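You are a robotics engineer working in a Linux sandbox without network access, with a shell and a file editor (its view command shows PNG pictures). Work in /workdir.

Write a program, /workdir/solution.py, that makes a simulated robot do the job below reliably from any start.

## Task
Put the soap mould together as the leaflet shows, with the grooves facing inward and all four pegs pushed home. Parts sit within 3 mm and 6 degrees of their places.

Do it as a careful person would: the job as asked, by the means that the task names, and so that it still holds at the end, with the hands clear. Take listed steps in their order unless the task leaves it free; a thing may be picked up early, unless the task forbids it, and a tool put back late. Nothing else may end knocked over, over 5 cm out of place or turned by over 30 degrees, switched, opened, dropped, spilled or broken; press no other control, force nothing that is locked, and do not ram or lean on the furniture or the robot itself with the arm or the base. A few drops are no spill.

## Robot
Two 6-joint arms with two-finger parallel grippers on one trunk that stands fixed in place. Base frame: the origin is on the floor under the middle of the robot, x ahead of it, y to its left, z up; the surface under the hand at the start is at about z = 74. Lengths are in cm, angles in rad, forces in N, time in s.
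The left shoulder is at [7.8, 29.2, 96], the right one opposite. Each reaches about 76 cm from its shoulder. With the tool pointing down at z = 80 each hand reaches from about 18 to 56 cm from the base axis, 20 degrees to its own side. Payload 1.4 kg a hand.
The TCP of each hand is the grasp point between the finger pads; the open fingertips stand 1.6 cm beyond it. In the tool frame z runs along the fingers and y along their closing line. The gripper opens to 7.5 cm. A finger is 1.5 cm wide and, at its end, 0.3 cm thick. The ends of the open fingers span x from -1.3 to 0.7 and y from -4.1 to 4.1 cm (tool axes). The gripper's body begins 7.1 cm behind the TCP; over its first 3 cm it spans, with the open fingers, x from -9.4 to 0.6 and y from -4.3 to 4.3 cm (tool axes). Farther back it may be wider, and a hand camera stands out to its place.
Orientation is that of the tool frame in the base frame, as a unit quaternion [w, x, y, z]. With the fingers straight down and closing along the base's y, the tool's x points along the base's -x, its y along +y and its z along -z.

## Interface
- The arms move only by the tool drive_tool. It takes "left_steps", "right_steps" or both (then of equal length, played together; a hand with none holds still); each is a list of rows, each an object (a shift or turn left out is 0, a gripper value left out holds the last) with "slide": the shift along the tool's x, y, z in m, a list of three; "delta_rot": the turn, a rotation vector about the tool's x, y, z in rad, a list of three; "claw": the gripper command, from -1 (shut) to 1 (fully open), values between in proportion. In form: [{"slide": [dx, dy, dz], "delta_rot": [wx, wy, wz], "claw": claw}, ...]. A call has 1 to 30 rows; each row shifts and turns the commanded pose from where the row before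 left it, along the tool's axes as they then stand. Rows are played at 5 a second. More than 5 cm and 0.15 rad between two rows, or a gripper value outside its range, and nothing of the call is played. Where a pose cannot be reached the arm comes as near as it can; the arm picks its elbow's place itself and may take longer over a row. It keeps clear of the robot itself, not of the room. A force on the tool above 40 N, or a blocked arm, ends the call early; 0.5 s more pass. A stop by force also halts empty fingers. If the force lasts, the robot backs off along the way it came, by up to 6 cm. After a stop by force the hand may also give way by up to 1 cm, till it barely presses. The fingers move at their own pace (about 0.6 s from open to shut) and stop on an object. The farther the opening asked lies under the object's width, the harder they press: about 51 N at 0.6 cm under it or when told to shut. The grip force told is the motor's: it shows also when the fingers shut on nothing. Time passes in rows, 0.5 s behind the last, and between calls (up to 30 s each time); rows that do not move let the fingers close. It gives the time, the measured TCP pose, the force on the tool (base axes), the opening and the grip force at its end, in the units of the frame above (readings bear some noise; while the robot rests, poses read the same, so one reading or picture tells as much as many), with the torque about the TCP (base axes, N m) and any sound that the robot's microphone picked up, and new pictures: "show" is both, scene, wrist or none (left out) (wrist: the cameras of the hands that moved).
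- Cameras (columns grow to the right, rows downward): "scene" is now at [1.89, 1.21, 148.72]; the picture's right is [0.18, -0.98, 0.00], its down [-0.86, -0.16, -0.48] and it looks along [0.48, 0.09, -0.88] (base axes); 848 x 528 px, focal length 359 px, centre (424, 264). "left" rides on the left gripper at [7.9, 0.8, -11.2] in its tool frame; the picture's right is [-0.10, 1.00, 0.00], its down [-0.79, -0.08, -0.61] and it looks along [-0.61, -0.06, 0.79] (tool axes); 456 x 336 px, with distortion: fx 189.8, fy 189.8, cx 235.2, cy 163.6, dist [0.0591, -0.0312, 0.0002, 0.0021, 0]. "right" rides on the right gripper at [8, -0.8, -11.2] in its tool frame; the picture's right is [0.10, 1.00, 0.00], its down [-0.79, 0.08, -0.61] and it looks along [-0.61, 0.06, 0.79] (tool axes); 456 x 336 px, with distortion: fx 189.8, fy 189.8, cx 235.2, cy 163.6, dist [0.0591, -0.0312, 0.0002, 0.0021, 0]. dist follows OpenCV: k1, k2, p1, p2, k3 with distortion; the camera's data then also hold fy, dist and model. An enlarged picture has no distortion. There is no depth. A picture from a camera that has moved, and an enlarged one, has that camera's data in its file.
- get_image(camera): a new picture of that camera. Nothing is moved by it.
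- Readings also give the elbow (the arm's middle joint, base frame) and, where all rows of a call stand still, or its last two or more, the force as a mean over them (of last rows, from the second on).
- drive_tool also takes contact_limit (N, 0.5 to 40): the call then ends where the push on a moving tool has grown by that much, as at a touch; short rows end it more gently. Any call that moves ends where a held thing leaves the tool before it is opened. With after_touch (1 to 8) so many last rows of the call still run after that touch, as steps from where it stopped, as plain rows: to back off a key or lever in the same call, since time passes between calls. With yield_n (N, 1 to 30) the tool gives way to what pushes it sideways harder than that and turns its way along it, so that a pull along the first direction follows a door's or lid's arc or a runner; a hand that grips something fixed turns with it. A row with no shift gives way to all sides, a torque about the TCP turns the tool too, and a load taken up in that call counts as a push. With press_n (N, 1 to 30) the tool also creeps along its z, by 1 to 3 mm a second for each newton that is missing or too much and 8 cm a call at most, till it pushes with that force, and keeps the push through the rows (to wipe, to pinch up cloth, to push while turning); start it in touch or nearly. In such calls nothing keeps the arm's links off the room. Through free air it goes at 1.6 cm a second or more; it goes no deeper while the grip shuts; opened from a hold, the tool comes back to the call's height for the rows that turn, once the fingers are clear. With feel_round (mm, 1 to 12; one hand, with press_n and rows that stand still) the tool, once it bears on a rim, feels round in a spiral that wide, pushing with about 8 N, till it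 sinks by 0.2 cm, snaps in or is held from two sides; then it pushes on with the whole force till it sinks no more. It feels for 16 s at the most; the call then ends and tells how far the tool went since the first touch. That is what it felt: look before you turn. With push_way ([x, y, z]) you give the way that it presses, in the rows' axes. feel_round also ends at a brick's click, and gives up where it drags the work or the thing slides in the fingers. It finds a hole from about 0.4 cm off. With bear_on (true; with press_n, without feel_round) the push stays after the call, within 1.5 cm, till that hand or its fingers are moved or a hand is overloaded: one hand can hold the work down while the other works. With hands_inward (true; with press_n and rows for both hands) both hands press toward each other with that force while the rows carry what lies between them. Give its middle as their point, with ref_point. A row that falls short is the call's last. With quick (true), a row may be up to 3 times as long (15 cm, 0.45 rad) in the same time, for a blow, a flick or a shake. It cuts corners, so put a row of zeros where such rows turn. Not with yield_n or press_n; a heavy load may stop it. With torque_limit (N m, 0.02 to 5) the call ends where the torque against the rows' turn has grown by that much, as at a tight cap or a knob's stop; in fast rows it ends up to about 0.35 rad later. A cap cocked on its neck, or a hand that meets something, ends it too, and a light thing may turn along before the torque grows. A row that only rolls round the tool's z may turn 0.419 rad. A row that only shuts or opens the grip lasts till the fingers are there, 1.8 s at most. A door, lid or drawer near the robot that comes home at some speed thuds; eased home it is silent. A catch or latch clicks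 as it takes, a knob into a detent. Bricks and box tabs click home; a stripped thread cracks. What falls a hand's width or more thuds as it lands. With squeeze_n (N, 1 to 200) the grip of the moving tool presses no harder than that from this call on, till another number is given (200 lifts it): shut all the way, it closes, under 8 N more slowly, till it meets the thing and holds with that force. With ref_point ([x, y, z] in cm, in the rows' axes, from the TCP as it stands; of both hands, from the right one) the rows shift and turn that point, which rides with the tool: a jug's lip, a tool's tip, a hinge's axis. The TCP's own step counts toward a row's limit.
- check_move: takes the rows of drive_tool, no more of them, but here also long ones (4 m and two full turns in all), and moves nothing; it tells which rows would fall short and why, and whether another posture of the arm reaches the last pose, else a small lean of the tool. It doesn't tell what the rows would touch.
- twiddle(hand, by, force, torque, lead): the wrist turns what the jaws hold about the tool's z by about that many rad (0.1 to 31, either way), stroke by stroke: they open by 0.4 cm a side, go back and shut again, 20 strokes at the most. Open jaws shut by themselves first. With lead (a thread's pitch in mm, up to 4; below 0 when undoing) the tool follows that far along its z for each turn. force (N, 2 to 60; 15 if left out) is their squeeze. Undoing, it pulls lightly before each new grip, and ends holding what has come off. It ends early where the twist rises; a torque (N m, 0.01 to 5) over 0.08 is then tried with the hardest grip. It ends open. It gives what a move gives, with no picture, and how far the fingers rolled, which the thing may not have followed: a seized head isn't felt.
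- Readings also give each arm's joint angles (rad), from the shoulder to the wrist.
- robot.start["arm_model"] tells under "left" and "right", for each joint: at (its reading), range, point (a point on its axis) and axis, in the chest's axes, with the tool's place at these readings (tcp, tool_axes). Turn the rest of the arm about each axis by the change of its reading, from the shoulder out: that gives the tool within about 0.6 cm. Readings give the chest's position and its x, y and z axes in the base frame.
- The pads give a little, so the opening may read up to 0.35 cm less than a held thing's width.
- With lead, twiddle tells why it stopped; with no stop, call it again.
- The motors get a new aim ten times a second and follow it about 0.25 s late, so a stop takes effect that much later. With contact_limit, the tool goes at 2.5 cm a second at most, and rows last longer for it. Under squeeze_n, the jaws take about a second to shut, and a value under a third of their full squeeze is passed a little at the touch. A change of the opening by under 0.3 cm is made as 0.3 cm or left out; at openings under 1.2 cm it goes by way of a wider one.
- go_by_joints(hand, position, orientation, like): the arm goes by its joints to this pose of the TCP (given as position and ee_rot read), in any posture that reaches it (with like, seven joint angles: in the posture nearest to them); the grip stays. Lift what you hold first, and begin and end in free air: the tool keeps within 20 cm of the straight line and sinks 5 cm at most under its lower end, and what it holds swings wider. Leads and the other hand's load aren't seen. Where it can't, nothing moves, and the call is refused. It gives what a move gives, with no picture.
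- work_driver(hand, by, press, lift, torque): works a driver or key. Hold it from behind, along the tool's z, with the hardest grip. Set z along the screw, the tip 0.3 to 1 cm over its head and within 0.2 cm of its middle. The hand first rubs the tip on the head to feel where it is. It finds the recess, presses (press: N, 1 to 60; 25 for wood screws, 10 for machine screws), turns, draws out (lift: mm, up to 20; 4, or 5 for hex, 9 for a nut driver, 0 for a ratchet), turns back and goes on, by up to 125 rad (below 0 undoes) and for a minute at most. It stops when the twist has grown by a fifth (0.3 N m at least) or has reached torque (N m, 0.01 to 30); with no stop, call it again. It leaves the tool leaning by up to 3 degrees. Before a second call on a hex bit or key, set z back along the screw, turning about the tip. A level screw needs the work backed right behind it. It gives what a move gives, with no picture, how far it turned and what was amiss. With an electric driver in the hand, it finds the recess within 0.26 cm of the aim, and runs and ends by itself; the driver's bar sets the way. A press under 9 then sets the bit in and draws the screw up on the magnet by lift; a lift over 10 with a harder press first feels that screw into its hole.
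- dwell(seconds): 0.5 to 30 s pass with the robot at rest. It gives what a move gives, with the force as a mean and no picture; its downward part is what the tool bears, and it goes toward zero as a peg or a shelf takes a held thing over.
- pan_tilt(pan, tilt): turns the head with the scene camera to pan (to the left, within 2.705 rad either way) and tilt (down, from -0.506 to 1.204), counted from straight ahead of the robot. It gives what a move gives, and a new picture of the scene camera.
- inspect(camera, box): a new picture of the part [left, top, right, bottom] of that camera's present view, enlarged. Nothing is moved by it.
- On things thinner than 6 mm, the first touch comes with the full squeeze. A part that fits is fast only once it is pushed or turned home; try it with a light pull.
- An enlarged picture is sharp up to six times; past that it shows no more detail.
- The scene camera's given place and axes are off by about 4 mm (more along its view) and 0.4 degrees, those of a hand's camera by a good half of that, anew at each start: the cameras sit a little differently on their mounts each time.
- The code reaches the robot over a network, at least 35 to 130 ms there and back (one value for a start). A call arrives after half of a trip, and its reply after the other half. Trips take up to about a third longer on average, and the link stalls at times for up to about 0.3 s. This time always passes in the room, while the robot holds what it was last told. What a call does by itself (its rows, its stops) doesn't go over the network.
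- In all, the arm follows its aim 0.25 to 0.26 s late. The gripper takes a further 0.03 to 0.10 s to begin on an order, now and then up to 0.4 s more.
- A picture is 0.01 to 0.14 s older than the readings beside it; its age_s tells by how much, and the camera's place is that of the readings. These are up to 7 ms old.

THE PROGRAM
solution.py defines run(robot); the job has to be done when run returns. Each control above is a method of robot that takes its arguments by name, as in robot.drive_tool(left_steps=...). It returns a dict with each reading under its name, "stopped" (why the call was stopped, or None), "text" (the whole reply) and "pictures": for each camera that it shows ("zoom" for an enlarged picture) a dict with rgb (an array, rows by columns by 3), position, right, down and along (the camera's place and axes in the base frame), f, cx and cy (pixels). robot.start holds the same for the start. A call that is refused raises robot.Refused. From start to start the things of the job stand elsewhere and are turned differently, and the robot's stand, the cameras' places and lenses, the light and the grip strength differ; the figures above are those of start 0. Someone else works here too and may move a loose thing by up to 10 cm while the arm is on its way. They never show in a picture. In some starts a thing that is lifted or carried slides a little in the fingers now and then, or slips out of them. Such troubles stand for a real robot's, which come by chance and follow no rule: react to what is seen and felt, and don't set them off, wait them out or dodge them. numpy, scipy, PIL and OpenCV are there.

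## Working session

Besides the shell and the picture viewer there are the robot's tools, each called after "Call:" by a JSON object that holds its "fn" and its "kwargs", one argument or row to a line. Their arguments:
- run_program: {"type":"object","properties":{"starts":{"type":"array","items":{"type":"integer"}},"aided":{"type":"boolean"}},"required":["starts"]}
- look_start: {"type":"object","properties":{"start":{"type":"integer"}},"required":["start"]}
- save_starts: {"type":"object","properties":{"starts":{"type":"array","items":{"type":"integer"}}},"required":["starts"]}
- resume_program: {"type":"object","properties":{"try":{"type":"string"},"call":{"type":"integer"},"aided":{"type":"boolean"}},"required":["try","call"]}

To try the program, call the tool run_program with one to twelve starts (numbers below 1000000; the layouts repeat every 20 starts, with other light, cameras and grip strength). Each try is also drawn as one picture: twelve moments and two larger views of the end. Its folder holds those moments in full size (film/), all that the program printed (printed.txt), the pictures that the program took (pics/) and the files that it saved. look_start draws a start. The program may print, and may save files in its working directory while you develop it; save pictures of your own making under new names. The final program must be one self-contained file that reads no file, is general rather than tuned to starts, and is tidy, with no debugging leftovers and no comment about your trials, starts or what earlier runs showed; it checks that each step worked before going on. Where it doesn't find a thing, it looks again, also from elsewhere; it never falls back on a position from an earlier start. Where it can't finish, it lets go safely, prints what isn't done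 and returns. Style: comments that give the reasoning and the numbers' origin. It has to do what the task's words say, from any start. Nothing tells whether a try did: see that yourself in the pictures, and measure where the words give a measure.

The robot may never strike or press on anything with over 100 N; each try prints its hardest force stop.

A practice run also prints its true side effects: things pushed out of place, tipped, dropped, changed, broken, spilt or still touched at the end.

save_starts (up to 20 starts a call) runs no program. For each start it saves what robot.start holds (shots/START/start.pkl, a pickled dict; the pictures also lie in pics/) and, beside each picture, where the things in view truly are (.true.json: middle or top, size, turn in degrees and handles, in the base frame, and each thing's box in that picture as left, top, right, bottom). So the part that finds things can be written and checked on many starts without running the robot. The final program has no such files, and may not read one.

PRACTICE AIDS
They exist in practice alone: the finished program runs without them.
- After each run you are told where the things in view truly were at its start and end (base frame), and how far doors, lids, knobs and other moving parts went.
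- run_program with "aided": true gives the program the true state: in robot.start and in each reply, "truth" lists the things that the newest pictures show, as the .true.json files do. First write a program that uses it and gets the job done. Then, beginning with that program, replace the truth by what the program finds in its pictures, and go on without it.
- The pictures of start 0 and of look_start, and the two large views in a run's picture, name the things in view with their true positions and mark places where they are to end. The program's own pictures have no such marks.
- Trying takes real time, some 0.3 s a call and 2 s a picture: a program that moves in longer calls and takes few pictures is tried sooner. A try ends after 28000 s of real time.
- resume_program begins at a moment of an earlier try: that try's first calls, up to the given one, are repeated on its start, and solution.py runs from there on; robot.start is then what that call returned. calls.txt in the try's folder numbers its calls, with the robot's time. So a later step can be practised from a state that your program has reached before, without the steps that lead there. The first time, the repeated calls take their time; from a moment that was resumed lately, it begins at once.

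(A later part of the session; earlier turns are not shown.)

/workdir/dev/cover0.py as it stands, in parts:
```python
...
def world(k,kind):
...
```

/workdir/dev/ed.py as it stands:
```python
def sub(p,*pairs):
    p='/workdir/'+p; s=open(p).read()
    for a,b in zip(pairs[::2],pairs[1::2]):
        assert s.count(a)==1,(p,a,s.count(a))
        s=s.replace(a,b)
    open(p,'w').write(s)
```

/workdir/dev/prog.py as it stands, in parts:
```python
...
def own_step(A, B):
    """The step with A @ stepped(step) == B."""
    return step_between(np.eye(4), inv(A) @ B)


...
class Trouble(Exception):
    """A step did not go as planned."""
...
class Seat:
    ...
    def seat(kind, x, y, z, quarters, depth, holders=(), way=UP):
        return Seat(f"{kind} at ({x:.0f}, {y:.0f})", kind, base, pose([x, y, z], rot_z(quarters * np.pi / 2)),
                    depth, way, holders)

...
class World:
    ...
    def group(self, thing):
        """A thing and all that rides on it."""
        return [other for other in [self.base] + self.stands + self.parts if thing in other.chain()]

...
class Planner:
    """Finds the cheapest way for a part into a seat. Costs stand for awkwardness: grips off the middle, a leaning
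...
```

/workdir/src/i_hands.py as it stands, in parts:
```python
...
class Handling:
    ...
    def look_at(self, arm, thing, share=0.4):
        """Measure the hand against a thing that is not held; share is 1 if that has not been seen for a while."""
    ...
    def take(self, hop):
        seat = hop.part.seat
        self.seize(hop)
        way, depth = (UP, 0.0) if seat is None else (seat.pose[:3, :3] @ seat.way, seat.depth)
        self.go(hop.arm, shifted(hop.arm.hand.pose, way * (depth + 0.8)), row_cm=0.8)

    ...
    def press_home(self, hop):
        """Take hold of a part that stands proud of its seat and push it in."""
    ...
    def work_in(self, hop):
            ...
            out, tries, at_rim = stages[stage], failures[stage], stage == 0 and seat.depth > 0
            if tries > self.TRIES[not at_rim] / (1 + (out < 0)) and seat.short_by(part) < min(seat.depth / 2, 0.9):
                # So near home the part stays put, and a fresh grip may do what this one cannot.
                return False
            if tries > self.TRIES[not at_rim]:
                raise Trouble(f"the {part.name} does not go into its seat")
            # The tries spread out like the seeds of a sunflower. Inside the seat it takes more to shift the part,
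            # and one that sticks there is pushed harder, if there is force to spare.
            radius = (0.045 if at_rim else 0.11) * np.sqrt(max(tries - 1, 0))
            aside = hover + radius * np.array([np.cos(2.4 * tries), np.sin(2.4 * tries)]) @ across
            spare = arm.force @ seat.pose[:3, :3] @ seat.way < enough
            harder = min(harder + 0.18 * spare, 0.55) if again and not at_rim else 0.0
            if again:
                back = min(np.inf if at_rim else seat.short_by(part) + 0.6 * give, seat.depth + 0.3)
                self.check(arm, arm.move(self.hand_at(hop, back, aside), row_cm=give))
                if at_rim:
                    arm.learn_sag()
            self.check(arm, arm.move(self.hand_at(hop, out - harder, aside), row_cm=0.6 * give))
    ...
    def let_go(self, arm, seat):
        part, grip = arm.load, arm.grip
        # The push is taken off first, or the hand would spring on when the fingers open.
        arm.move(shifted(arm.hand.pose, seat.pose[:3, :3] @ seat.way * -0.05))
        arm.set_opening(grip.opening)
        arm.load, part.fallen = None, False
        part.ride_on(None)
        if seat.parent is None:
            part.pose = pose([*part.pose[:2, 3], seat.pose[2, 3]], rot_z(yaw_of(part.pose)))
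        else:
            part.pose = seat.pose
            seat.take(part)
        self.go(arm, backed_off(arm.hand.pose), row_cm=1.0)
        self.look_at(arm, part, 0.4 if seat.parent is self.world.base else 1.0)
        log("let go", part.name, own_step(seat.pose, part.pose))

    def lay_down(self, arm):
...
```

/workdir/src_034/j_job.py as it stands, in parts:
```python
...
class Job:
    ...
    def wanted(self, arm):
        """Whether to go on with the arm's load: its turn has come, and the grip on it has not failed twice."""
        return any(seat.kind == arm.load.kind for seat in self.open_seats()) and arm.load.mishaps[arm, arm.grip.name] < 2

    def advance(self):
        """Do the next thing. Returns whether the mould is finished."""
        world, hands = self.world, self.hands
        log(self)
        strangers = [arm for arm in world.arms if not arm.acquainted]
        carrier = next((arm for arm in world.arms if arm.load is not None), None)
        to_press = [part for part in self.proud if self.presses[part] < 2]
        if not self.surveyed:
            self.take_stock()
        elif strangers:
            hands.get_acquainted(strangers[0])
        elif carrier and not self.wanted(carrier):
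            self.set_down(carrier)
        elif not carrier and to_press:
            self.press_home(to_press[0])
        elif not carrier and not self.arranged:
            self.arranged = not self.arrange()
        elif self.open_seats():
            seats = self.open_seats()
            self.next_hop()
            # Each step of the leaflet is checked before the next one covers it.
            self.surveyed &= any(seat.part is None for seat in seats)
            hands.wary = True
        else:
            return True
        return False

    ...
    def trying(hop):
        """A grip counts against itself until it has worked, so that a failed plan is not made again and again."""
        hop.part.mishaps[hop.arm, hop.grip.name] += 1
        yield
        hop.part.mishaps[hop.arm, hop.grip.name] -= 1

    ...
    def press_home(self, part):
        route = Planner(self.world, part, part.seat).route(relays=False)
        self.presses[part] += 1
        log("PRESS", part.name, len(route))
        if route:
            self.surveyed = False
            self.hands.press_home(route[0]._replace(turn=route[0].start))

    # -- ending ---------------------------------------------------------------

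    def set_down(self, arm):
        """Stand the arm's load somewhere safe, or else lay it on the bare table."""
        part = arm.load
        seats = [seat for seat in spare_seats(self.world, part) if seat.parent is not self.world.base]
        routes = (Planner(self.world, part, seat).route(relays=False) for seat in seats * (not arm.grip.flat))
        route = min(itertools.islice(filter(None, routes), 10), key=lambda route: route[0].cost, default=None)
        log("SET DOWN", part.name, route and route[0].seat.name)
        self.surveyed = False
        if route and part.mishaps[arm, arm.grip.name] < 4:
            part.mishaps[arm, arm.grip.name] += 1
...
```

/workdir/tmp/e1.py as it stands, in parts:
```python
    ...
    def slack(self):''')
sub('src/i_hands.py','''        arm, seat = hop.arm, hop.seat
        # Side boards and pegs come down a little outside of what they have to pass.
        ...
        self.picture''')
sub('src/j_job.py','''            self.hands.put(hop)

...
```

```bash
cd /workdir && cat dev/ed.py; cat > dev/e.py <<'EOF'
from ed import sub
sub('src/j_job.py',
'''        to_press = [part for part in self.proud if self.presses[part] < 2]
''','''        to_mend = [part for part in self.proud if part.seat is not None and self.presses[part] < 5]
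''',
'''        elif carrier and not self.wanted(carrier):
            self.set_down(carrier)
        elif not carrier and to_press:
            self.press_home(to_press[0])
''','''        elif carrier and (to_mend or not self.wanted(carrier)):
            self.set_down(carrier)
        elif to_mend and self.presses[to_mend[0]] == 2:
            self.take_out(to_mend[0])
        elif to_mend:
            self.press_home(to_mend[0])
''',
'''            self.hands.press_home(route[0]._replace(turn=route[0].start))
''','''            self.hands.press_home(route[0]._replace(turn=route[0].start))

    def take_out(self, part):
        """A part that pressing does not bring home is taken out to be put in afresh, after those that lock it in."""
        later = itertools.takewhile(lambda step: part.seat not in step, self.world.steps[::-1])
        top = next((seat.part for step in later for seat in step if seat.part and part.kind != "peg"), part)
        route = Planner(self.world, top, top.seat).route(relays=False)
        self.presses[part] += top is part or not route
        log("TAKE OUT", part.name, top.name, len(route))
        if route:
            with self.trying(route[0]):
                self.hands.take(route[0])
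''')
sub('src/i_hands.py',
'''            radius = (0.045 if at_rim else 0.11) * np.sqrt(max(tries - 1, 0))
''','''            radius = (0.045 if at_rim else 0.22 if "divider" in part.kind else 0.11) * np.sqrt(max(tries - 1, 0))
''',
'''        self.look_at(arm, part, 0.4 if seat.parent is self.world.base else 1.0)
        log("let go", part.name, own_step(seat.pose, part.pose))
''','''        fit = self.look_at(arm, part, 0.4 if seat.parent is self.world.base else 1.0)
        log("let go", part.name, own_step(seat.pose, part.pose))
        for other in self.world.group(self.world.base):
            support, count = fit.support(other)
            if count > 40 and support < 0.14 * other.plainness:
                raise Trouble(f"the {other.name} does not sit as it should")
''')
EOF
cd dev && python e.py; cd .. && sed -n "495,640p" runs/043_start4016/log.txt | grep -v "fallen\|in seat\|truth" | cut -c1-170 | awk 'NR<75'
```

```text
def sub(p,*pairs):
    p='/workdir/'+p; s=open(p).read()
    for a,b in zip(pairs[::2],pairs[1::2]):
        assert s.count(a)==1,(p,a,s.count(a))
        s=s.replace(a,b)
    open(p,'w').write(s)
2609 search side board 2 0.34 True [26.18 44.28 74.87] 0.25 55.51
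2609 TROUBLE no side board can be brought to its place 
2609 STATE 491 open ['side board at (0, 8)'] 1
2632    move l 23 gap 7.51 by [-26.76 -1.52 9.42] lag [ 0.42 -0.05  0.04 |-0.0  0.0 -0.4] F [0, 3, 2] 
2640 examined end board 1 0.56 457 -0.01 [-0.02  0.03 -0.03 | 0.1 -0.1  0.2]
2640 examined end board 2 0.42 607 -0.01 [ 0.03 -0.03 -0.01 |-0.0  0.0  0.2]
2640 examined side board 1 0.43 967 0.04 [-0.05 -0.08 -0.00 |-0.8 -0.0 -0.0]
2640 STATE 502 open ['side board at (0, 8)'] 1
2640 STATE 502 open ['side board at (0, 8)'] 1
2641 HOP side board 2 right at 0, heading 0, pitch 10 -> a free place at (45, 0) 9.85 2
2652    move r 57 open 2.8 gap 2.84 by [14.88 93.71 -7.93] lag [ 0.13 -0.09 -0.08 |-0.4  0.1 -0.2] F [-1, -4, 1] 
2653    look 100 r un 291 sup 0.44 0.34 low 0.31 hand [ 0.04  0.21  0.05 |-0.4  0.2  0.1] side board 2 [-0.00 -0.01 -0.04 | 0.3  0.2  0.0] 0.31
2655    move r 6 gap 2.84 by [-0.27 0.35 -11.57] lag [ 0.19 -0.05  0.02 |-0.5  0.1 -0.2] F [1, 2, 0] 
2656    look 101 r un 12 sup 0.38 0.41 low 0.35 hand [-0.11  0.09  0.13 |-0.3  0.3 -0.0] side board 2 [ 0.03 -0.01  0.01 |-0.1 -0.2  0.0] 0.35
2657    move r 3 gap 2.84 by [-0.43 2.26 -0.92] lag [ 0.07 -0.12  0.07 | 0.1  0.0 -0.1] F [-2, -5, 2] 
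2658    look 102 r un 3 sup 0.31 0.41 low 0.33 hand [ 0.17 -0.03 -0.04 | 0.0  0.0 -0.0] side board 2 [ 0.04 -0.06 -0.09 | 0.1 -0.2  0.1] 0.34
2659    move r 1 gap 2.84 by [-0.21 0.17 -0.20] lag [ 0.07 -0.11  0.07 | 0.1  0.1 -0.0] F [-1, -2, 1] 
2660    look 103 r un 0 sup 0.28 0.41 low 0.30 hand [ 0.03  0.07  0.04 |-0.0  0.2  0.1] side board 2 [-0.01  0.02  0.02 |-0.1 -0.1  0.0] 0.34
2662    move r 2 open 0.0 gap 1.36 by [-0.07 0.11 -0.07] lag [ 0.10 -0.01  0.15 | 0.1 -0.0  0.3] F [1, 1, 0] 
2666    move r 2 gap 1.36 by [-0.02 0.02 0.78] lag [-0.01 -0.21 -0.55 |-0.4  0.2 -0.0] F [1, 2, -3] 
2666 swing 0 0.23 0
2685    move r 48 gap 1.36 by [18.13 -39.63 11.92] lag [ 0.13 -0.05 -0.10 |-0.2 -0.6  0.2] F [-4, -4, -3] 
2687    look 104 r un 118 sup 0.55 0.57 0.55 low 0.26 hand [-0.12 -0.03 -0.18 | 0.6 -0.5 -0.3] grasp [-0.01 -0.01  0.05 |-0.1  0.3 -0.1] 0.52
2691    move r 7 gap 1.36 by [-0.32 0.31 -10.07] lag [ 0.16 -0.19 -0.12 |-0.4 -0.6 -0.1] F [1, 0, -1] 
2693    look 105 r un 10 sup 0.54 0.45 0.53 low 0.37 hand [ 0.02 -0.01  0.01 | 0.0  0.1 -0.0] grasp [ 0.01  0.01 -0.01 |-0.0 -0.0 -0.0] 0.42
2696    move r 5 gap 1.36 by [-0.15 0.21 -1.20] lag [-0.04 -0.19  0.05 |-0.4  0.1  0.1] F [-3, -2, 3] 
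2698    look 106 r un 1 sup 0.52 0.47 0.52 low 0.38 hand [-0.02 -0.02 -0.03 |-0.1  0.0  0.0] grasp [-0.01  0.00 -0.01 | 0.0  0.1  0.1] 0.39
2698 stage -0.33 try 0 short -0.02 [-0.02 -0.11 -0.28 | 0.1  0.1 -0.1] [-2.90 -2.10 3.00]
2700    move r 1 gap 1.36 by [-0.01 0.10 0.13] lag [ 0.03 -0.10 -0.04 |-0.0 -0.0 -0.0] F [2, 2, 1] 
2701    move r 2 open 2.8 gap 2.78 by [-0.03 0.10 0.04] lag [-0.09 -0.20 -0.17 |-0.1  0.2 -0.0] F [2, 0, 0] 
2703    move r 4 gap 2.78 by [-0.35 0.08 3.34] lag [ 0.02 -0.23 -0.30 |-0.1 -0.0  0.1] F [0, -1, -1] 
2704    look 107 r un 4 sup 0.53 0.54 low 0.37 hand [-0.04 -0.10  0.10 | 0.1  0.1  0.1] side board 2 [-0.11 -0.09 -0.00 | 0.0 -0.0 -0.1] 0.42
2704 let go side board 2 [ 0.04  0.13 -0.00 | 0.0 -0.0 -0.0]
2704 STATE 535 open ['side board at (0, 8)'] 1
2704 HOP side board 2 left at 0, heading 0, pitch 10 -> side board at (0, 8) 4.34 1
2711    move r 34 gap 2.78 by [-31.93 -56.12 16.58] lag [ 0.04 -0.10 -0.01 |-0.2  0.2 -0.1] F [0, -1, 1] 
2716    move l 31 open 2.8 gap 2.87 by [31.70 -55.28 -11.40] lag [ 0.47 -0.21  0.16 |-0.0  0.2  0.0] F [-4, 3, -1] 
2718    look 108 l un 167 sup 0.54 0.54 low 0.34 hand [-0.02  0.03 -0.06 | 0.1  0.0  0.0] side board 2 [-0.01 -0.02 -0.00 | 0.0  0.0  0.1] 0.49
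2719    move l 3 gap 2.87 by [-0.74 0.26 -5.26] lag [ 0.46 -0.18  0.17 |-0.0  0.1 -0.2] F [0, -1, 0] 
2720    look 109 l un 5 sup 0.53 0.54 low 0.33 hand [-0.05  0.05  0.05 |-0.0  0.1 -0.1] side board 2 [ 0.00 -0.00 -0.00 | 0.0  0.0  0.0] 0.48
2722    move l 4 gap 2.87 by [-0.17 0.10 -3.31] lag [ 0.33 -0.22  0.19 |-0.0  0.2 -0.1] F [0, 0, 0] 
2724    look 110 l un 3 sup 0.52 0.55 low 0.35 hand [ 0.03 -0.01  0.01 | 0.0  0.0  0.0] side board 2 [ 0.00 -0.01 -0.00 | 0.0  0.0  0.0] 0.48
2725    move l 1 gap 2.87 by [-0.30 0.25 -0.18] lag [ 0.35 -0.24  0.12 |-0.0  0.2 -0.1] F [-2, 2, 0] 
2726    look 111 l un 0 sup 0.52 0.55 low 0.35 hand [ 0.01 -0.01 -0.01 | 0.0 -0.0  0.0] side board 2 [ 0.01 -0.00 -0.00 |-0.0  0.0 -0.0] 0.48
2729    move l 2 open 0.0 gap 1.36 by [-0.35 0.24 -0.12] lag [ 0.40 -0.21  0.08 |-0.0  0.2 -0.1] F [-2, 0, 0] 
2730    move l 2 gap 1.36 by [-0.30 0.15 0.79] lag [ 0.49 -0.19 -0.23 | 0.0 -0.2  0.1] F [0, 0, -3] 
2740    move l 22 gap 1.36 by [-15.68 22.89 10.57] lag [ 0.23  0.08 -0.11 | 0.6  0.3 -0.1] F [2, 0, -1] 
2743    look 112 l un 62 sup 0.38 0.33 0.40 low 0.30 hand [-0.06 -0.03  0.00 | 0.4 -0.1  0.2] grasp [-0.07 -0.00 -0.05 | 0.2  0.2  0.1] 0.30
2746    move l 6 gap 1.36 by [-0.62 -0.07 -8.90] lag [ 0.30  0.00  0.12 | 0.6 -0.0 -0.3] F [0, 0, 0] 
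2749    look 113 l un 9 sup 0.34 0.28 0.38 low 0.25 hand [-0.09 -0.07 -0.01 |-0.0 -0.0 -0.3] grasp [-0.01 -0.01  0.00 |-0.0  0.1 -0.1] 0.30
2751    move l 2 gap 1.36 by [0.33 -0.08 -0.39] lag [ 0.25  0.07 -0.01 | 0.7  0.1  0.2] F [-2, 1, -2] 
2753    look 114 l un 1 sup 0.34 0.26 0.37 low 0.25 hand [ 0.09 -0.01  0.01 | 0.1 -0.1  0.1] grasp [ 0.01 -0.03 -0.01 | 0.0 -0.1  0.2] 0.28
2757    move l 3 gap 1.36 by [1.56 -0.05 -0.09] lag [-0.49  0.06 -0.03 | 0.5  1.4 -1.7] F [-2, 0, -2] 
2760    look 115 l un 2 sup 0.33 0.32 0.38 low 0.25 hand [ 0.03  0.09  0.01 |-0.0 -0.1  0.4] grasp [-0.00  0.03  0.03 |-0.1  0.5 -0.0] 0.25
2760 stage 2.10 try 0 short 3.74 [-0.12  0.98 -0.00 |-1.2  0.2  2.5] [-2.20 -0.20 -2.40]
2763    move l 2 gap 1.36 by [-1.15 -0.05 0.06] lag [ 0.26  0.02 -0.02 | 0.3  0.5 -0.1] F [1, 0, -2] 
2766    move l 3 gap 1.36 by [1.57 -0.03 0.02] lag [-0.78  0.06  0.01 | 0.5  2.8 -1.6] F [-3, 2, 2] 
2769    look 116 l un 3 sup 0.33 0.30 0.37 low 0.26 hand [ 0.03  0.03 -0.02 | 0.0  0.0 -0.1] grasp [-0.00 -0.01  0.00 |-0.0 -0.4 -0.1] 0.26
2769 stage 2.10 try 1 short 3.67 [-0.11  1.09 -0.08 |-2.2 -0.6  1.9] [-3.40 1.60 1.70]
2772    move l 2 gap 1.36 by [-1.01 -0.07 -0.05] lag [ 0.28 -0.05 -0.05 | 0.4  0.6 -0.1] F [2, 0, 0] 
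2776    move l 3 gap 1.36 by [1.54 0.07 0.06] lag [-0.75  0.06  0.02 | 0.7  2.4 -1.7] F [-3, -1, -2] 
2778    look 117 l un 3 sup 0.33 0.30 0.38 low 0.25 hand [ 0.02 -0.01  0.01 |-0.0  0.0  0.1] grasp [ 0.00  0.01  0.02 | 0.0  0.2  0.1] 0.25
2778 stage 2.10 try 2 short 3.71 [-0.07  1.04 -0.04 |-1.7 -0.2  2.2] [-2.70 -0.70 -1.90]
2781    move l 2 gap 1.36 by [-1.06 -0.07 0.05] lag [ 0.24 -0.03 -0.07 | 0.2  0.6 -0.5] F [2, 0, -2] 
2785    move l 3 gap 1.36 by [1.59 0.05 0.08] lag [-0.79  0.07 -0.03 | 0.6  2.6 -1.9] F [-2, 0, 0] 
2787    look 118 l un 3 sup 0.32 0.31 0.38 low 0.25 hand [-0.02  0.03  0.01 |-0.1  0.1 -0.0] grasp [ 0.01  0.00  0.01 | 0.0  0.4  0.0] 0.25
2787 stage 2.10 try 3 short 3.72 [-0.12  1.09 -0.05 |-1.9  0.1  2.1] [-1.90 0.00 -0.10]
2791    move l 2 gap 1.36 by [-0.98 -0.00 0.01] lag [ 0.28 -0.10 -0.01 | 0.4  0.6 -0.3] F [2, 0, 0] 
2795    move l 3 gap 1.36 by [1.52 0.14 -0.00] lag [-0.85 -0.01  0.01 | 0.3  2.8 -1.6] F [-4, 0, 1] 
2798    look 119 l un 3 sup 0.33 0.30 0.37 low 0.25 hand [ 0.04 -0.00 -0.02 | 0.0  0.0 -0.0] grasp [-0.03  0.00 -0.03 | 0.0 -0.4  0.1] 0.25
2798 stage 2.10 try 4 short 3.69 [-0.16  1.12 -0.10 |-2.1 -0.4  1.9] [-3.60 0.00 0.60]
2801    move l 2 gap 1.36 by [-0.96 -0.16 -0.07] lag [ 0.21 -0.16 -0.02 | 0.4  0.4 -0.2] F [2, 0, -1] 
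2804    move l 3 gap 1.36 by [1.62 0.22 0.01] lag [-0.90 -0.01 -0.01 | 0.4  2.6 -1.8] F [-3, -1, -2] 
2807    look 120 l un 4 sup 0.32 0.30 0.37 low 0.26 hand [-0.01 -0.04 -0.01 | 0.1  0.0  0.0] grasp [ 0.02 -0.01  0.00 |-0.0 -0.2 -0.1] 0.26
```

```bash
cd /workdir && grep -v "   move\|  look\|stage\|examined\|STATE\|in seat\|fallen" runs/043_start4016/log.txt | cut -c1-170 | awk '/DROP side board 2/{p=1} p' | head -70; tail -12 runs/043_start4016/log.txt | cut -c1-170
```

```text
1246 DROP side board 2 10 22 [38.42 36.92 86.14] -164.70
1249 TROUBLE the side board 2 is no longer in the left hand 
1327 search side board 2 0.14 False [38.44 36.75 86.25] -164.66 25.91
1327    truth ([35.8, 42.1, 75.7], 1.0, 115) mine [38.24 37.82 88.50]
1406 search side board 2 0.18 False [38.44 36.75 86.25] -164.66 25.91
1406    truth ([35.8, 42.1, 75.7], 1.0, 115) mine [38.24 37.82 88.50]
1506 search side board 2 0.10 False [38.44 36.75 86.25] -164.66 25.91
1506    truth ([35.8, 42.1, 75.7], 1.0, 115) mine [38.24 37.82 88.50]
1640 search side board 2 0.30 False [38.44 36.75 86.25] -164.66 25.91
1640    truth ([35.8, 42.1, 75.7], 1.0, 115) mine [38.24 37.82 88.50]
1703 search side board 2 0.17 False [38.44 36.75 86.25] -164.66 25.91
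1703    truth ([35.8, 42.1, 75.7], 1.0, 115) mine [38.24 37.82 88.50]
1763 search side board 2 0.23 False [38.44 36.75 86.25] -164.66 25.91
1763    truth ([35.8, 42.1, 75.7], 1.0, 115) mine [38.24 37.82 88.50]
1862 search side board 2 0.25 False [38.44 36.75 86.25] -164.66 25.91
1862    truth ([35.8, 42.1, 75.7], 1.0, 115) mine [38.24 37.82 88.50]
1862 TROUBLE no side board can be brought to its place 
1956 search side board 2 0.14 False [38.44 36.75 86.25] -164.66 25.91
1956    truth ([35.8, 42.1, 75.7], 1.0, 115) mine [38.24 37.82 88.50]
2025 search side board 2 0.17 False [38.44 36.75 86.25] -164.66 25.91
2025    truth ([35.8, 42.1, 75.7], 1.0, 115) mine [38.24 37.82 88.50]
2125 search side board 2 0.10 False [38.44 36.75 86.25] -164.66 25.91
2125    truth ([35.8, 42.1, 75.7], 1.0, 115) mine [38.24 37.82 88.50]
2249 search side board 2 0.30 False [31.64 25.81 74.00] -90.01 0.00
2249    truth ([35.8, 42.1, 75.7], 1.0, 115) mine [31.64 25.81 76.50]
2249 TROUBLE no side board can be brought to its place 
2335 search side board 2 0.14 False [31.79 25.96 74.00] -89.22 0.00
2335    truth ([35.8, 42.1, 75.7], 1.0, 115) mine [31.79 25.96 76.50]
2398 search side board 2 0.17 False [31.79 25.96 74.00] -89.22 0.00
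2398    truth ([35.8, 42.1, 75.7], 1.0, 115) mine [31.79 25.96 76.50]
2486 search side board 2 0.15 False [31.79 25.96 74.00] -89.22 0.00
2486    truth ([35.8, 42.1, 75.7], 1.0, 115) mine [31.79 25.96 76.50]
2609 search side board 2 0.34 True [26.18 44.28 74.87] 0.25 55.51
2609    truth ([35.8, 42.1, 75.7], 1.0, 115) mine [26.22 42.22 76.28]
2609 TROUBLE no side board can be brought to its place 
2641 HOP side board 2 right at 0, heading 0, pitch 10 -> a free place at (45, 0) 9.85 2
2666 swing 0 0.23 0
2704 let go side board 2 [ 0.04  0.13 -0.00 | 0.0 -0.0 -0.0]
2704 HOP side board 2 left at 0, heading 0, pitch 10 -> side board at (0, 8) 4.34 1
2898 TROUBLE the side board 2 does not go into its seat 
2912 TROUBLE something holds the left hand back 
2917 TROUBLE something holds the left hand back 
2920 TROUBLE something holds the left hand back 
2925 TROUBLE something holds the left hand back 
2926 SET DOWN side board 2 a free place at (24, 21)
2955 END 652 peak MB 405
2917 TROUBLE something holds the left hand back 
2917 STATE 643 open ['side board at (0, 8)'] 1
2919    move l 2 gap 1.36 by [-1.39 -1.51 0.16] lag [ 1.21  2.00 -0.06 | 4.4 -3.0  4.2] F [3, 7, 1] 
2920 TROUBLE something holds the left hand back 
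2920 STATE 645 open ['side board at (0, 8)'] 1
2923    move l 3 gap 1.36 by [-1.35 -2.43 0.10] lag [ 1.21  2.17 -0.12 | 4.9 -2.9  4.1] F [4, 7, 2] 
2925 TROUBLE something holds the left hand back 
2926 SET DOWN side board 2 a free place at (24, 21)
2939    move l 31 gap 1.36 by [10.46 -37.45 -8.50] lag [11.51 -1.09  3.87 |-17.3 -16.7 38.2] F [0, 0, -2] stopped in row 29 (left hand): the arm was blocked; the commande
2948    move l 26 gap 1.36 by [-8.64 30.92 -3.70] lag [ 0.29  1.22  1.19 | 3.0  2.5 -2.4] F [-2, -1, -3] 
2953    move l 8 gap 1.36 by [-15.01 3.80 7.41] lag [ 1.11  2.09 -0.10 | 5.0 -2.4  4.1] F [3, 7, 1] 
2955 END 652 peak MB 405
```

```bash
cd /workdir && grep -n "" runs/043_start4016/log.txt | sed -n "488,500p" | cut -c1-170; grep -v "  look\|stage" runs/043_start4016/log.txt | awk '$1>=2890' | head -12 | cut -c1-200; grep "HOP\|let go\|search" runs/043_start4016/log.txt | head -40 | cut -c1-150
```

```text
488:2529 fallen 0 -0/0.03/0.06/74.8/91 -0/0.02/0.35/83.2/90 -0/0.03/0.06/74.7/91 -0/0.05/0.34/83.1/90
489:2538 fallen 0 -0/0.00/0.00/76.8/1 -0/0.02/0.01/83.1/2 -0/0.00/0.00/76.7/2 -0/0.03/0.01/83.2/3
490:2543 fallen 0 19/0.34/0.80/76.2/56 17/0.31/0.85/75.9/111 15/0.30/0.85/75.9/69 14/0.29/0.81/76.1/125
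491:2558 fallen -20 -0/0.13/0.00/81.1/68 -0/0.07/0.31/86.6/69 0/0.17/0.00/80.6/118 -0/0.05/0.30/87.0/116
492:2567 fallen -20 -0/0.04/0.01/81.9/36 -0/0.06/0.03/83.5/36 -0/0.04/0.01/82.0/36 -0/0.03/0.01/83.8/37
493:2572 fallen -20 2/0.21/0.77/81.5/85 1/0.20/0.77/81.5/20 0/0.16/0.77/81.7/94 0/0.15/0.73/81.0/59
494:2592 fallen 20 -0/0.02/0.28/81.1/62 -0/0.04/0.27/82.5/64 -0/0.05/0.25/81.2/119 -0/0.02/0.28/82.9/119
495:2604 fallen 20 -0/0.00/0.00/80.1/91 -0/0.01/0.00/82.0/89 -0/0.07/0.02/85.9/90 -0/0.05/0.03/86.7/90
496:2609 fallen 20 -1/0.10/0.82/81.5/20 -1/0.09/0.80/81.8/36 -2/0.08/0.81/80.8/63 -2/0.09/0.62/82.2/33
497:2609 in seat? side board at (0, 8) 0.12 11
498:2609 search side board 2 0.34 True [26.18 44.28 74.87] 0.25 55.51
499:2609    truth ([35.8, 42.1, 75.7], 1.0, 115) mine [26.22 42.22 76.28]
500:2609 TROUBLE no side board can be brought to its place 
2891    move l 3 gap 1.36 by [1.66 0.07 -0.03] lag [-0.89  0.04  0.03 | 0.7  2.7 -1.7] F [-4, 1, 2] 
2898    move l 3 gap 1.36 by [-1.40 -0.11 -0.18] lag [ 0.38 -0.11  0.03 | 0.1  0.3 -0.1] F [2, 0, 0] 
2898 TROUBLE the side board 2 does not go into its seat 
2898 STATE 639 open ['side board at (0, 8)'] 1
2910    move l 21 gap 1.36 by [-17.39 33.61 18.01] lag [ 1.64  0.26  0.01 | 0.8 -2.7  6.3] F [4, 0, -1] 
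2912 TROUBLE something holds the left hand back 
2912 STATE 641 open ['side board at (0, 8)'] 1
2915    move l 3 gap 1.36 by [-1.82 -0.55 0.04] lag [ 1.18  0.97 -0.10 | 2.0 -2.8  5.6] F [3, 3, -1] 
2917 TROUBLE something holds the left hand back 
2917 STATE 643 open ['side board at (0, 8)'] 1
2919    move l 2 gap 1.36 by [-1.39 -1.51 0.16] lag [ 1.21  2.00 -0.06 | 4.4 -3.0  4.2] F [3, 7, 1] 
2920 TROUBLE something holds the left hand back 
  22 search base 0.65 False [42.14 23.38 73.64] 90.06 0.38
  35 search long rack 0.61 False [48.15 58.49 73.53] -8.88 0.26
  46 search short rack 0.60 False [31.64 -12.37 74.06] 3.61 0.15
  50 search side board 1 0.55 False [41.04 49.49 73.53] 175.81 0.10
  50 search side board 2 0.46 False [39.35 45.15 73.66] 179.16 0.20
  55 search end board 1 0.53 False [38.86 -0.65 73.98] -4.80 0.14
  55 search end board 2 0.58 False [39.77 4.03 73.90] -2.18 0.10
  57 search batten 1 0.76 False [49.51 71.16 73.69] 9.84 0.42
  57 search batten 2 0.80 False [58.33 26.44 73.67] 86.44 0.24
  60 search peg block 0.58 False [51.03 -12.90 74.19] 11.28 0.12
 105 HOP end board 1 left at 0, heading 180, pitch 10 -> a free place at (42, 24) 8.00 2
 188 search end board 1 0.50 True [38.05 1.08 74.88] 2.70 75.70
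 223 HOP end board 2 left at 0, heading 180, pitch 10 -> a free place at (42, 24) 8.00 2
 302 search end board 2 0.50 True [41.24 8.06 76.78] 28.87 88.38
 433 HOP end board 2 right at 2, heading 180, pitch 10 -> a free place at (27, 15) 11.27 2
 485 let go end board 2 [-0.04 -0.01  0.00 |-0.0 -0.0 -0.0]
 485 HOP end board 2 left at 0, heading 0, pitch 10 -> end board at (13, 0) 4.00 1
 581 let go end board 2 [-0.01  0.01  0.02 | 0.0 -0.0 -0.3]
 713 HOP end board 1 right at 0, heading 180, pitch 10 -> a free place at (42, 0) 8.04 2
 753 let go end board 1 [-0.14 -0.02  0.00 |-0.0 -0.0  0.4]
 753 HOP end board 1 left at 0, heading 180, pitch 15 -> end board at (-13, 0) 4.04 1
 838 let go end board 1 [-0.02  0.02  0.00 | 0.1 -0.1 -0.2]
 863 HOP side board 1 left at 0, heading 0, pitch 15 -> side board at (0, -8) 4.19 1
 944 search side board 1 0.60 True [43.74 48.47 74.76] 165.61 90.48
1080 HOP side board 1 right at -2, heading 180, pitch 30 -> a free place at (45, 3) 8.77 2
1120 let go side board 1 [-0.07  0.00 -0.00 |-0.0 -0.0  0.2]
1120 HOP side board 1 left at 0, heading 180, pitch 10 -> side board at (0, -8) 4.32 1
1215 let go side board 1 [ 0.03 -0.05  0.02 |-0.7  0.0 -0.1]
1215 HOP side board 2 left at 0, heading 0, pitch 5 -> side board at (0, 8) 4.07 1
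1327 search side board 2 0.14 False [38.44 36.75 86.25] -164.66 25.91
1406 search side board 2 0.18 False [38.44 36.75 86.25] -164.66 25.91
1506 search side board 2 0.10 False [38.44 36.75 86.25] -164.66 25.91
1640 search side board 2 0.30 False [38.44 36.75 86.25] -164.66 25.91
1703 search side board 2 0.17 False [38.44 36.75 86.25] -164.66 25.91
1763 search side board 2 0.23 False [38.44 36.75 86.25] -164.66 25.91
1862 search side board 2 0.25 False [38.44 36.75 86.25] -164.66 25.91
1956 search side board 2 0.14 False [38.44 36.75 86.25] -164.66 25.91
2025 search side board 2 0.17 False [38.44 36.75 86.25] -164.66 25.91
2125 search side board 2 0.10 False [38.44 36.75 86.25] -164.66 25.91
2249 search side board 2 0.30 False [31.64 25.81 74.00] -90.01 0.00
```

View /workdir/runs/043_start4016/film.png

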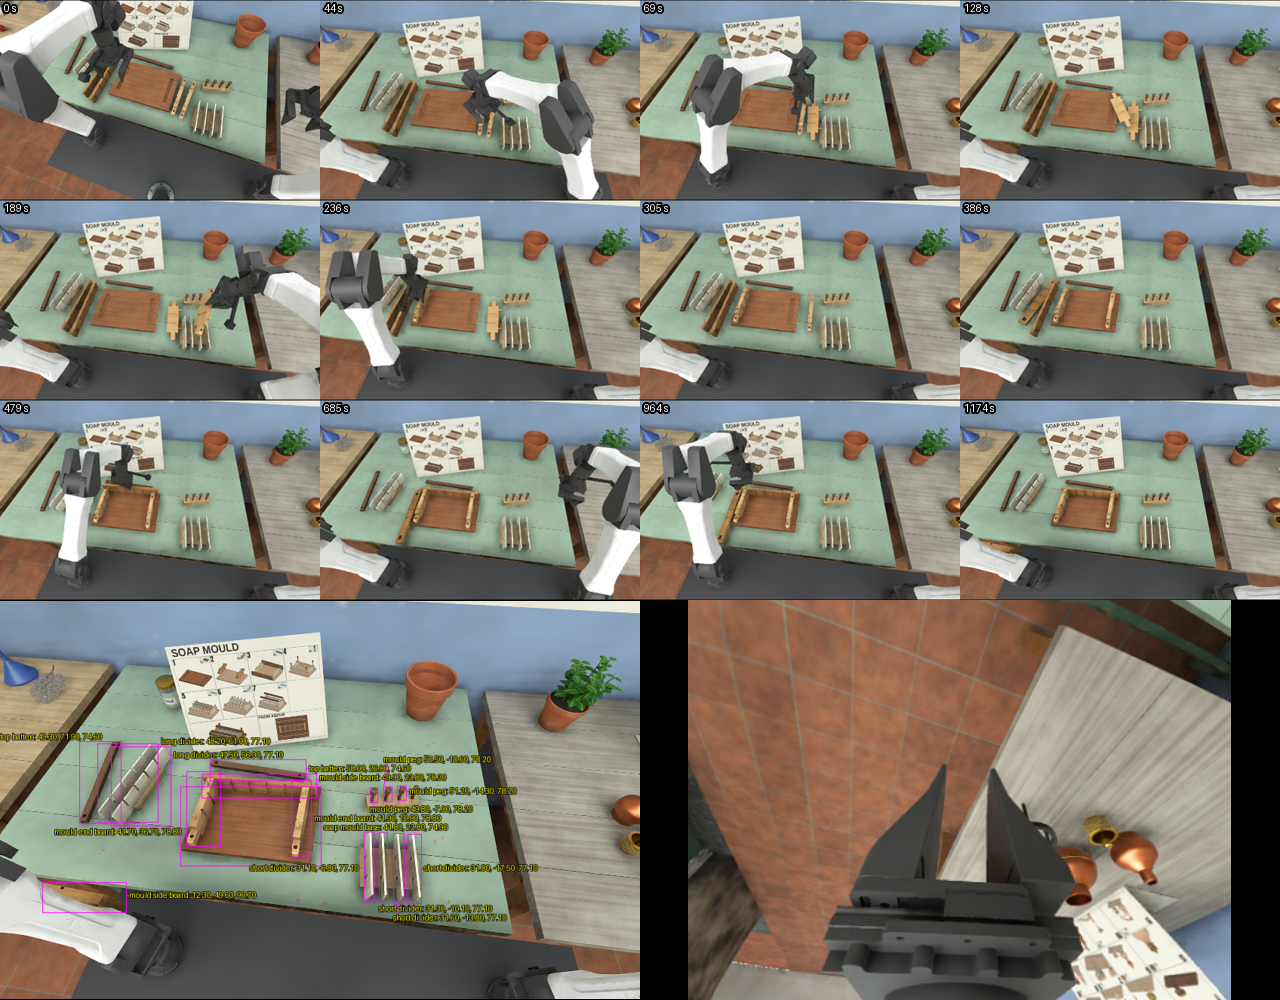

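```bash
cd /workdir && cat src/e_survey.py; cat dev/fall0.py dev/fall1.py dev/fall2.py; grep "STATE" runs/043_start4016/log.txt | awk '$1>1240 && $1<1400'
```

```text
# ---------------------------------------------------------------------------
# Searching the table in the pictures of the head camera.
# ---------------------------------------------------------------------------

class Patch:
    """The cells of a map that bear one label. `place` lies in their middle, with x along their `length`."""

    def __init__(self, eye, points, reach, labels, label):
        cells = points[labels == label]
        axes = np.linalg.eigh(np.cov(cells[:, :2].T))[1]
        low, high = np.percentile(cells[:, :2] @ axes, [1, 99], axis=0)
        self.place = pose([*axes @ (low + high) / 2, cells[0, 2]], rot_z(np.arctan2(axes[1, 1], axes[0, 1])))
        self.length = high[1] - low[1]
        near = np.linalg.norm(points - self.place[:3, 3], axis=1) < 5 + 1.5 * self.length
        self.eye, self.rays, self.reach = eye, unit(points[near] - eye), reach[near]
        self.own, self.stray = labels[near] == label, labels[near] > 0

    def share(self, shape, T):
        """How well the patch and what would show of a shape cover each other (0 to 1)."""
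        shows = shape.cast(apply(inv(T), self.eye), self.rays @ T[:3, :3])[0] < self.reach + 0.3
        return (shows & self.stray).sum() / (shows | self.own).sum()

    def aligned(self, shape, T):
        """T slid along the patch, turned and slid across it to where the shape covers it best; an end may be hidden."""
        spare = abs(np.ptp(shape.bounds, axis=0).max() - self.length) / 2 + 1
        for axis, most in (0, spare), (5, 9 * DEG), (1, 0.75), (0, spare / 4):
            moves = (stepped(np.eye(6)[axis] * amount) for amount in np.linspace(-most, most, 7))
            T = max((self.place @ move @ inv(self.place) @ T for move in moves), key=functools.partial(self.share, shape))
        return T


class TableMap:
    """The head camera's pictures, redrawn as if seen from straight above."""

    PX = 4                                  # pixels per cm
    LOW, HIGH = np.array([12.0, -64.0]), np.array([92.0, 94.0])
    LYING = 1.5                             # about the height of a part that lies on the table

    def __init__(self, views, earlier=None):
        self.views, self.earlier, self.layers, self.places = views, earlier, {}, {}
        self.xy = np.stack(np.meshgrid(*[np.arange(a, b, 1 / self.PX) for a, b in zip(self.LOW, self.HIGH)],
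                                       indexing="ij"), -1)

    def points(self, height):
        return np.dstack([self.xy, np.full(self.xy.shape[:2], TABLE_Z + height)])

    def tints(self, height):
        """Tints relative to the table top, and which colour channels are clipped. Faces at this height above the
        table show in their true places."""
        if height not in self.layers:
            points = self.points(height)
            layer, clipped, inmost = np.zeros(points.shape, np.float32), np.zeros(points.shape, bool), 0 * points[..., 0]
            for view in self.views:
                uv = view.pixels(points)[0].astype(np.float32)
                border = np.minimum(uv, view.size - 1 - uv).min(-1)
                use = border > inmost
                seen = cv2.remap(cv2.GaussianBlur(view.rgb, (0, 0), 1.0), uv, None, cv2.INTER_LINEAR)
                layer[use], clipped[use], inmost[use] = tint_of(seen[use]) - view.table, seen[use] > BRIGHTEST, border[use]
            self.layers[height] = layer, clipped
        return self.layers[height]

    def record(self, bodies):
        """The tints seen, and the distance, material and shade of what the known bodies would show there."""
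        points, eye = self.points(self.LYING), self.views[0].camera.pose[:3, 3]
        reach, material, _, shade = look_along(eye, unit(points.reshape(-1, 3) - eye), bodies)
        return self.tints(self.LYING)[0], *(a.reshape(points.shape[:2]) for a in (reach, material, shade))

    def patches(self, material, bodies, allowed):
        """The largest patches of a material that neither the known bodies nor the table account for."""
        points = self.points(self.LYING)
        seen, reach, known, shade = self.record(bodies)
        off = [unlikeness(*self.tints(self.LYING), *look) for look in ((known, shade), (material, 0), (material, WALL_SHADE))]
        unlike = np.minimum(off[1], off[2])
        stray = unlike < np.minimum(off[0] - 0.5, 5)
        if self.earlier is not None:
            # Where nothing known has come or gone since an earlier record, a change tells more than a colour.
            seen_then, reach_then, _, _ = self.earlier
            nearest = np.clip(seen, cv2.erode(seen_then, None), cv2.dilate(seen_then, None))
            changed = np.linalg.norm((seen - nearest) * [1, 3, 2], axis=-1) > 0.15
            stray = np.where(np.isclose(reach, reach_then, atol=0.5), changed & (unlike < np.minimum(off[0] + 2, 8)), stray)
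        # A part does not show against its own kind; such cells are bridged, as are grooves and slots across a patch.
        # Slivers along the edges of known things go.
        telling = (known != material) & allowed(points)
        stray = cv2.morphologyEx((stray & telling).astype(np.uint8), cv2.MORPH_OPEN, np.ones((3, 3)))
        bridged = cv2.dilate(stray, np.ones((5, 5))) | cv2.dilate(stray, np.ones((13, 13))) & ~telling
        labels = cv2.connectedComponents(bridged)[1] * stray
        log("stray", stray, labels)
        eye, sizes = self.views[0].camera.pose[:3, 3], np.bincount(labels.ravel())
        return [Patch(eye, points[telling], reach[telling], labels[telling], k)
                for k in np.argsort(-sizes)[1:4] if sizes[k]]

    def rectangles(self, *face):
        """The likeliest places of a level face of some length, width, height and material, best first."""
        if face not in self.places:
            self.places[face] = self._rectangles(*face)
        return self.places[face]

    def _rectangles(self, length, width, height, material):
        tints, clipped = self.tints(height)
        layer = np.dstack([tints * [1, 3, 2], np.exp(-0.25 * unlikeness(tints, clipped, material))]).astype(np.float32)
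        long, wide = length * self.PX, width * self.PX
        middle = np.array(layer.shape[1::-1]) / 2

        def edges(image, dx, dy):
            square = cv2.transform(cv2.Sobel(image, cv2.CV_32F, dx, dy, scale=0.25) ** 2, np.float32([[1, 1, 1, 0]]))
            return square / (square + 0.2**2)

        def moved(image, dx, dy):
            return cv2.warpAffine(image, np.float32([[1, 0, dx], [0, 1, dy]]), image.shape[::-1])

        found = []
        for yaw in np.arange(0, 180, 2) * DEG:
            # Turned so that the face's length runs along the rows, its sides and ends are sums over boxes.
            R = np.array([[np.sin(yaw), np.cos(yaw)], [np.cos(yaw), -np.sin(yaw)]])
            size = (2 * abs(R) @ middle).astype(int)
            turned = cv2.warpAffine(layer, np.c_[R, size / 2 - R @ middle], tuple(size))
            ends, sides = edges(turned, 1, 0), edges(turned, 0, 1)
            sides = np.maximum(cv2.blur(sides - 0.5 * ends, (int(long) | 1, 1)), 0)
            ends = cv2.blur(ends, (3, int(wide) | 1))
            score = cv2.blur(turned[..., 3], (int(long) | 1, max(int(wide) - 2, 0) | 1))
            score *= np.sqrt((moved(sides, 0, wide / 2) + 0.05) * (moved(sides, 0, -wide / 2) + 0.05))
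            score *= 0.5 + moved(ends, long / 2, 0) + moved(ends, -long / 2, 0)
            peaks = np.argwhere((score == cv2.dilate(score, np.ones((5, 9)))) & (score > 0.05))
            places = ((peaks[:, ::-1] - size / 2) @ R + middle)[:, ::-1] / self.PX + self.LOW
            found += [(s, *p, yaw) for s, p in zip(score[tuple(peaks.T)], places)]
        kept = []
        for _, x, y, yaw in sorted(found, reverse=True):
            place = pose([x, y, TABLE_Z], rot_z(yaw))
            gaps = [abs(apply(inv(other), place[:3, 3])) for other in kept]
            if not any(gap[0] < 2.5 and gap[1] < 0.8 for gap in gaps):
                kept.append(place)
            if len(kept) == 12:
                break
        return kept
# offline: survey with recorded tiles, then plan a hand-over
import sys,json,glob
sys.path.insert(0,'/workdir/dev')
from replay import *
def pics(run,call,n=6):
    """the first n enlarged pictures after that call"""
    before=sum('inspect' in l for l in open(f'/workdir/runs/{run}/calls.txt').read().splitlines()[:int(call)]); out=[]
    for f in sorted(glob.glob(f'/workdir/runs/{run}/pics/*_zoom.png'),key=lambda f:int(f.split('/')[-1].split('_')[0]))[before:before+n]:
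        d=json.load(open(f[:-3]+'json')); d['rgb']=cv2.imread(f)[:,:,::-1].copy(); out.append(d)
    return out
def upgrade(job):
    for p in [job.world.base]+job.world.stands+job.world.parts:
        p.__dict__.setdefault("fallen",False); p.__dict__.setdefault('mishaps',collections.Counter())
    for st in job.world.slots+sum(job.world.steps,[]): st.__dict__.setdefault('risk',0.)
    for a in job.world.arms:
        if not hasattr(a,'model'): a.model=Kinematics(a.side); a.resting=np.array([a.sign*1.35,0.1,1.7,1.3,0,0])
def show(world,things,name='a'):
    ims=[]
    for t in things:
        v=max(world.map.views,key=lambda v:np.minimum(v.pixels(t.pose[:3,3])[0],v.size-v.pixels(t.pose[:3,3])[0]).min())
        m=Marks(v,[t],world.bodies(),4); m.search(np.full(len(m.uv),4.)); ims.append(prog.draw(m,1))
    cv2.imwrite(f'/workdir/tmp/{name}.png',np.hstack(ims)[:,:,::-1])
if __name__=='__main__':
    run,call=sys.argv[1],sys.argv[2]
    r=R(); job=prog._load(f'/workdir/runs/{run}/state_{call}.pkl',r); upgrade(job); w=job.world; r.pics=pics(run,call)
    prog._LOG=sys.stdout
    for a in w.arms:
        if a.lost_load: w.lose(a.load); a.load=None
        a.hand.local=a.model.pose_at(a.resting)
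        for n,f in zip(a.links,arm_frames(a.side,a.resting)): n.local=f
    t0=time.time(); w.survey(); print('survey',time.time()-t0)
    fallen=[p for p in w.parts if p.fallen]; show(w,fallen)
    for p in fallen:
        seat=next(s for st in w.steps for s in st if s.kind==p.kind and s.part is None)
        t0=time.time(); print('route',len(Planner(w,p,seat).route()),time.time()-t0)
        for margin in (0.3,0.1,-0.1):
            t0=time.time(); H=Handover(w,p,seat,margin); ok=H.plan(); print(margin,ok,time.time()-t0,[(a.side,[(round(float(c),1),g.name) for c,g in H._picks(a)[:3]]) for a in w.arms])
            if ok: print(H.give.arm.side,H.give.grip.name,'->',H.take.grip.name,H.take.start,H.take.cost,H.place[:3,3],yaw_of(H.place)/DEG,tilt_of(H.place)/DEG); break
# offline: the map, the chart and the patches right after a drop
from fall0 import *
def earlier(run,call):
    """the record of the last complete survey before that call"""
    C=['inspect' in l for l in open(f'/workdir/runs/{run}/calls.txt').read().splitlines()]; S=sorted(int(f.split('_')[-1][:-4]) for f in glob.glob(f'/workdir/runs/{run}/state_*.pkl'))
    for i in range(int(call)-1,0,-1):
        if C[i-1:i+6]==[False]+[True]*6 and np.allclose(pics(run,i,1)[0]['along'],pics(run,0,1)[0]['along'],atol=.003):
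            r=R(); w=prog._load(f'/workdir/runs/{run}/state_{min(s for s in S if s>i)}.pkl',r).world
            if all(t.found and not t.fallen for t in w.loose()):
                r.pics=pics(run,i); return TableMap([w.head_view(p,1100) for p in w.TILES]).record(w.bodies())
def resurvey(run,call):
    r=R(); job=prog._load(f'/workdir/runs/{run}/state_{call}.pkl',r); upgrade(job); w=job.world; r.pics=pics(run,call,10); w.record=earlier(run,call)
    for a in w.arms:
        if a.lost_load: w.lose(a.load); a.load=None
        a.hand.local=a.model.pose_at(a.resting)
        for n,f in zip(a.links,arm_frames(a.side,a.resting)): n.local=f
    return job
def mapim(W,h=0):
    t=W.map.tints(h)[0]+W.table; g=t[...,0]-t[...,1]/2+t[...,2]/3; r=g+t[...,1]; b=(r+g)/2-t[...,2]
    im=np.ascontiguousarray(np.clip(np.exp(np.dstack([r,g,b]))-12,0,255).astype(np.uint8))
    for m,c in ((W.from_edge>0,(255,0,0)),(W.from_other==0,(0,0,255))):
        m=cv2.resize(m.astype(np.uint8),None,fx=4,fy=4,interpolation=0); cv2.drawContours(im,cv2.findContours(m,cv2.RETR_LIST,1)[0],-1,c,1)
    return im[::-1,::-1].copy()
if __name__=='__main__':
    prog._LOG=sys.stdout
    job=resurvey(*sys.argv[1:3]); w=job.world; keep=w.from_edge,w.from_other; w.survey(); w.from_edge,w.from_other=keep
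    cv2.imwrite('/workdir/tmp/a.png',cv2.resize(mapim(w),None,fx=2,fy=2)[...,::-1])
# regression over recorded drops: python fall2.py [filter...]; -p also plans
from fall1 import *
import re,ast,io
def cases(pattern):
    for f in sorted(glob.glob(f'/workdir/runs/{pattern}/log.txt')):
        run=f.split('/')[3]
        if not os.path.exists(f'/workdir/runs/{run}/pics'): continue
        L=open(f).read().splitlines()
        for i,l in enumerate(L):
            if 'no longer in' in l:
                name=l.split('the ')[1].split(' is')[0]; st=[x.split()[2] for x in L[i:i+4] if ' STATE ' in x]
                j=next((j for j in range(i,min(i+40,len(L)-1)) if f' search {name} ' in L[j]),None)
                tr=[ast.literal_eval(t) for t in re.findall(r'\(\[.*?\)',L[j+1])] if j and 'truth' in L[j+1] else []
                if st: yield run,st[0],name,tr
if __name__=='__main__':
    a=[x for x in sys.argv[1:] if not x.startswith('-')]
    for run,call,name,tr in cases(a[0]):
        if a[1:] and not any(k in name or k==call for k in a[1:]): continue
        prog._LOG=sys.stdout if '-v' in sys.argv else io.StringIO()
        job=resurvey(run,call); w=job.world; p=next(p for p in w.parts if p.name==name); t0=time.time()
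        for o in w.parts:
            if o.fallen: o.found=False
        lost=[o for o in w.loose() if o.kind==p.kind and not o.found]; w.survey()
        if tr: p=min(lost,key=lambda o:np.linalg.norm(apply(o.pose,o.shape.bounds.mean(0))-tr[0][0])); name=p.name
        c=apply(p.pose,p.shape.bounds.mean(0))
        err=min([(np.linalg.norm(c-t[0]),t) for t in tr],default=(-1,''))
        sup=[l.split(name)[1].split()[0] for l in (prog._LOG.getvalue().splitlines() if '-v' not in sys.argv else []) if f'search {name}' in l]
        print(run[-4:],call,name,'found' if p.found else 'NOT  ',*sup[:1],p.seat.name if p.seat else '',c.round(1),f'tilt {tilt_of(p.pose)/DEG:.0f} err {err[0]:.1f}',err[1] if err[0]>1.2 or not p.found else '',f'{time.time()-t0:.0f}s',flush=True)
1249 STATE 416 open ['side board at (0, 8)'] 1
1355 STATE 428 open ['side board at (0, 8)'] 1
1355 STATE 428 open ['side board at (0, 8)'] 1
```

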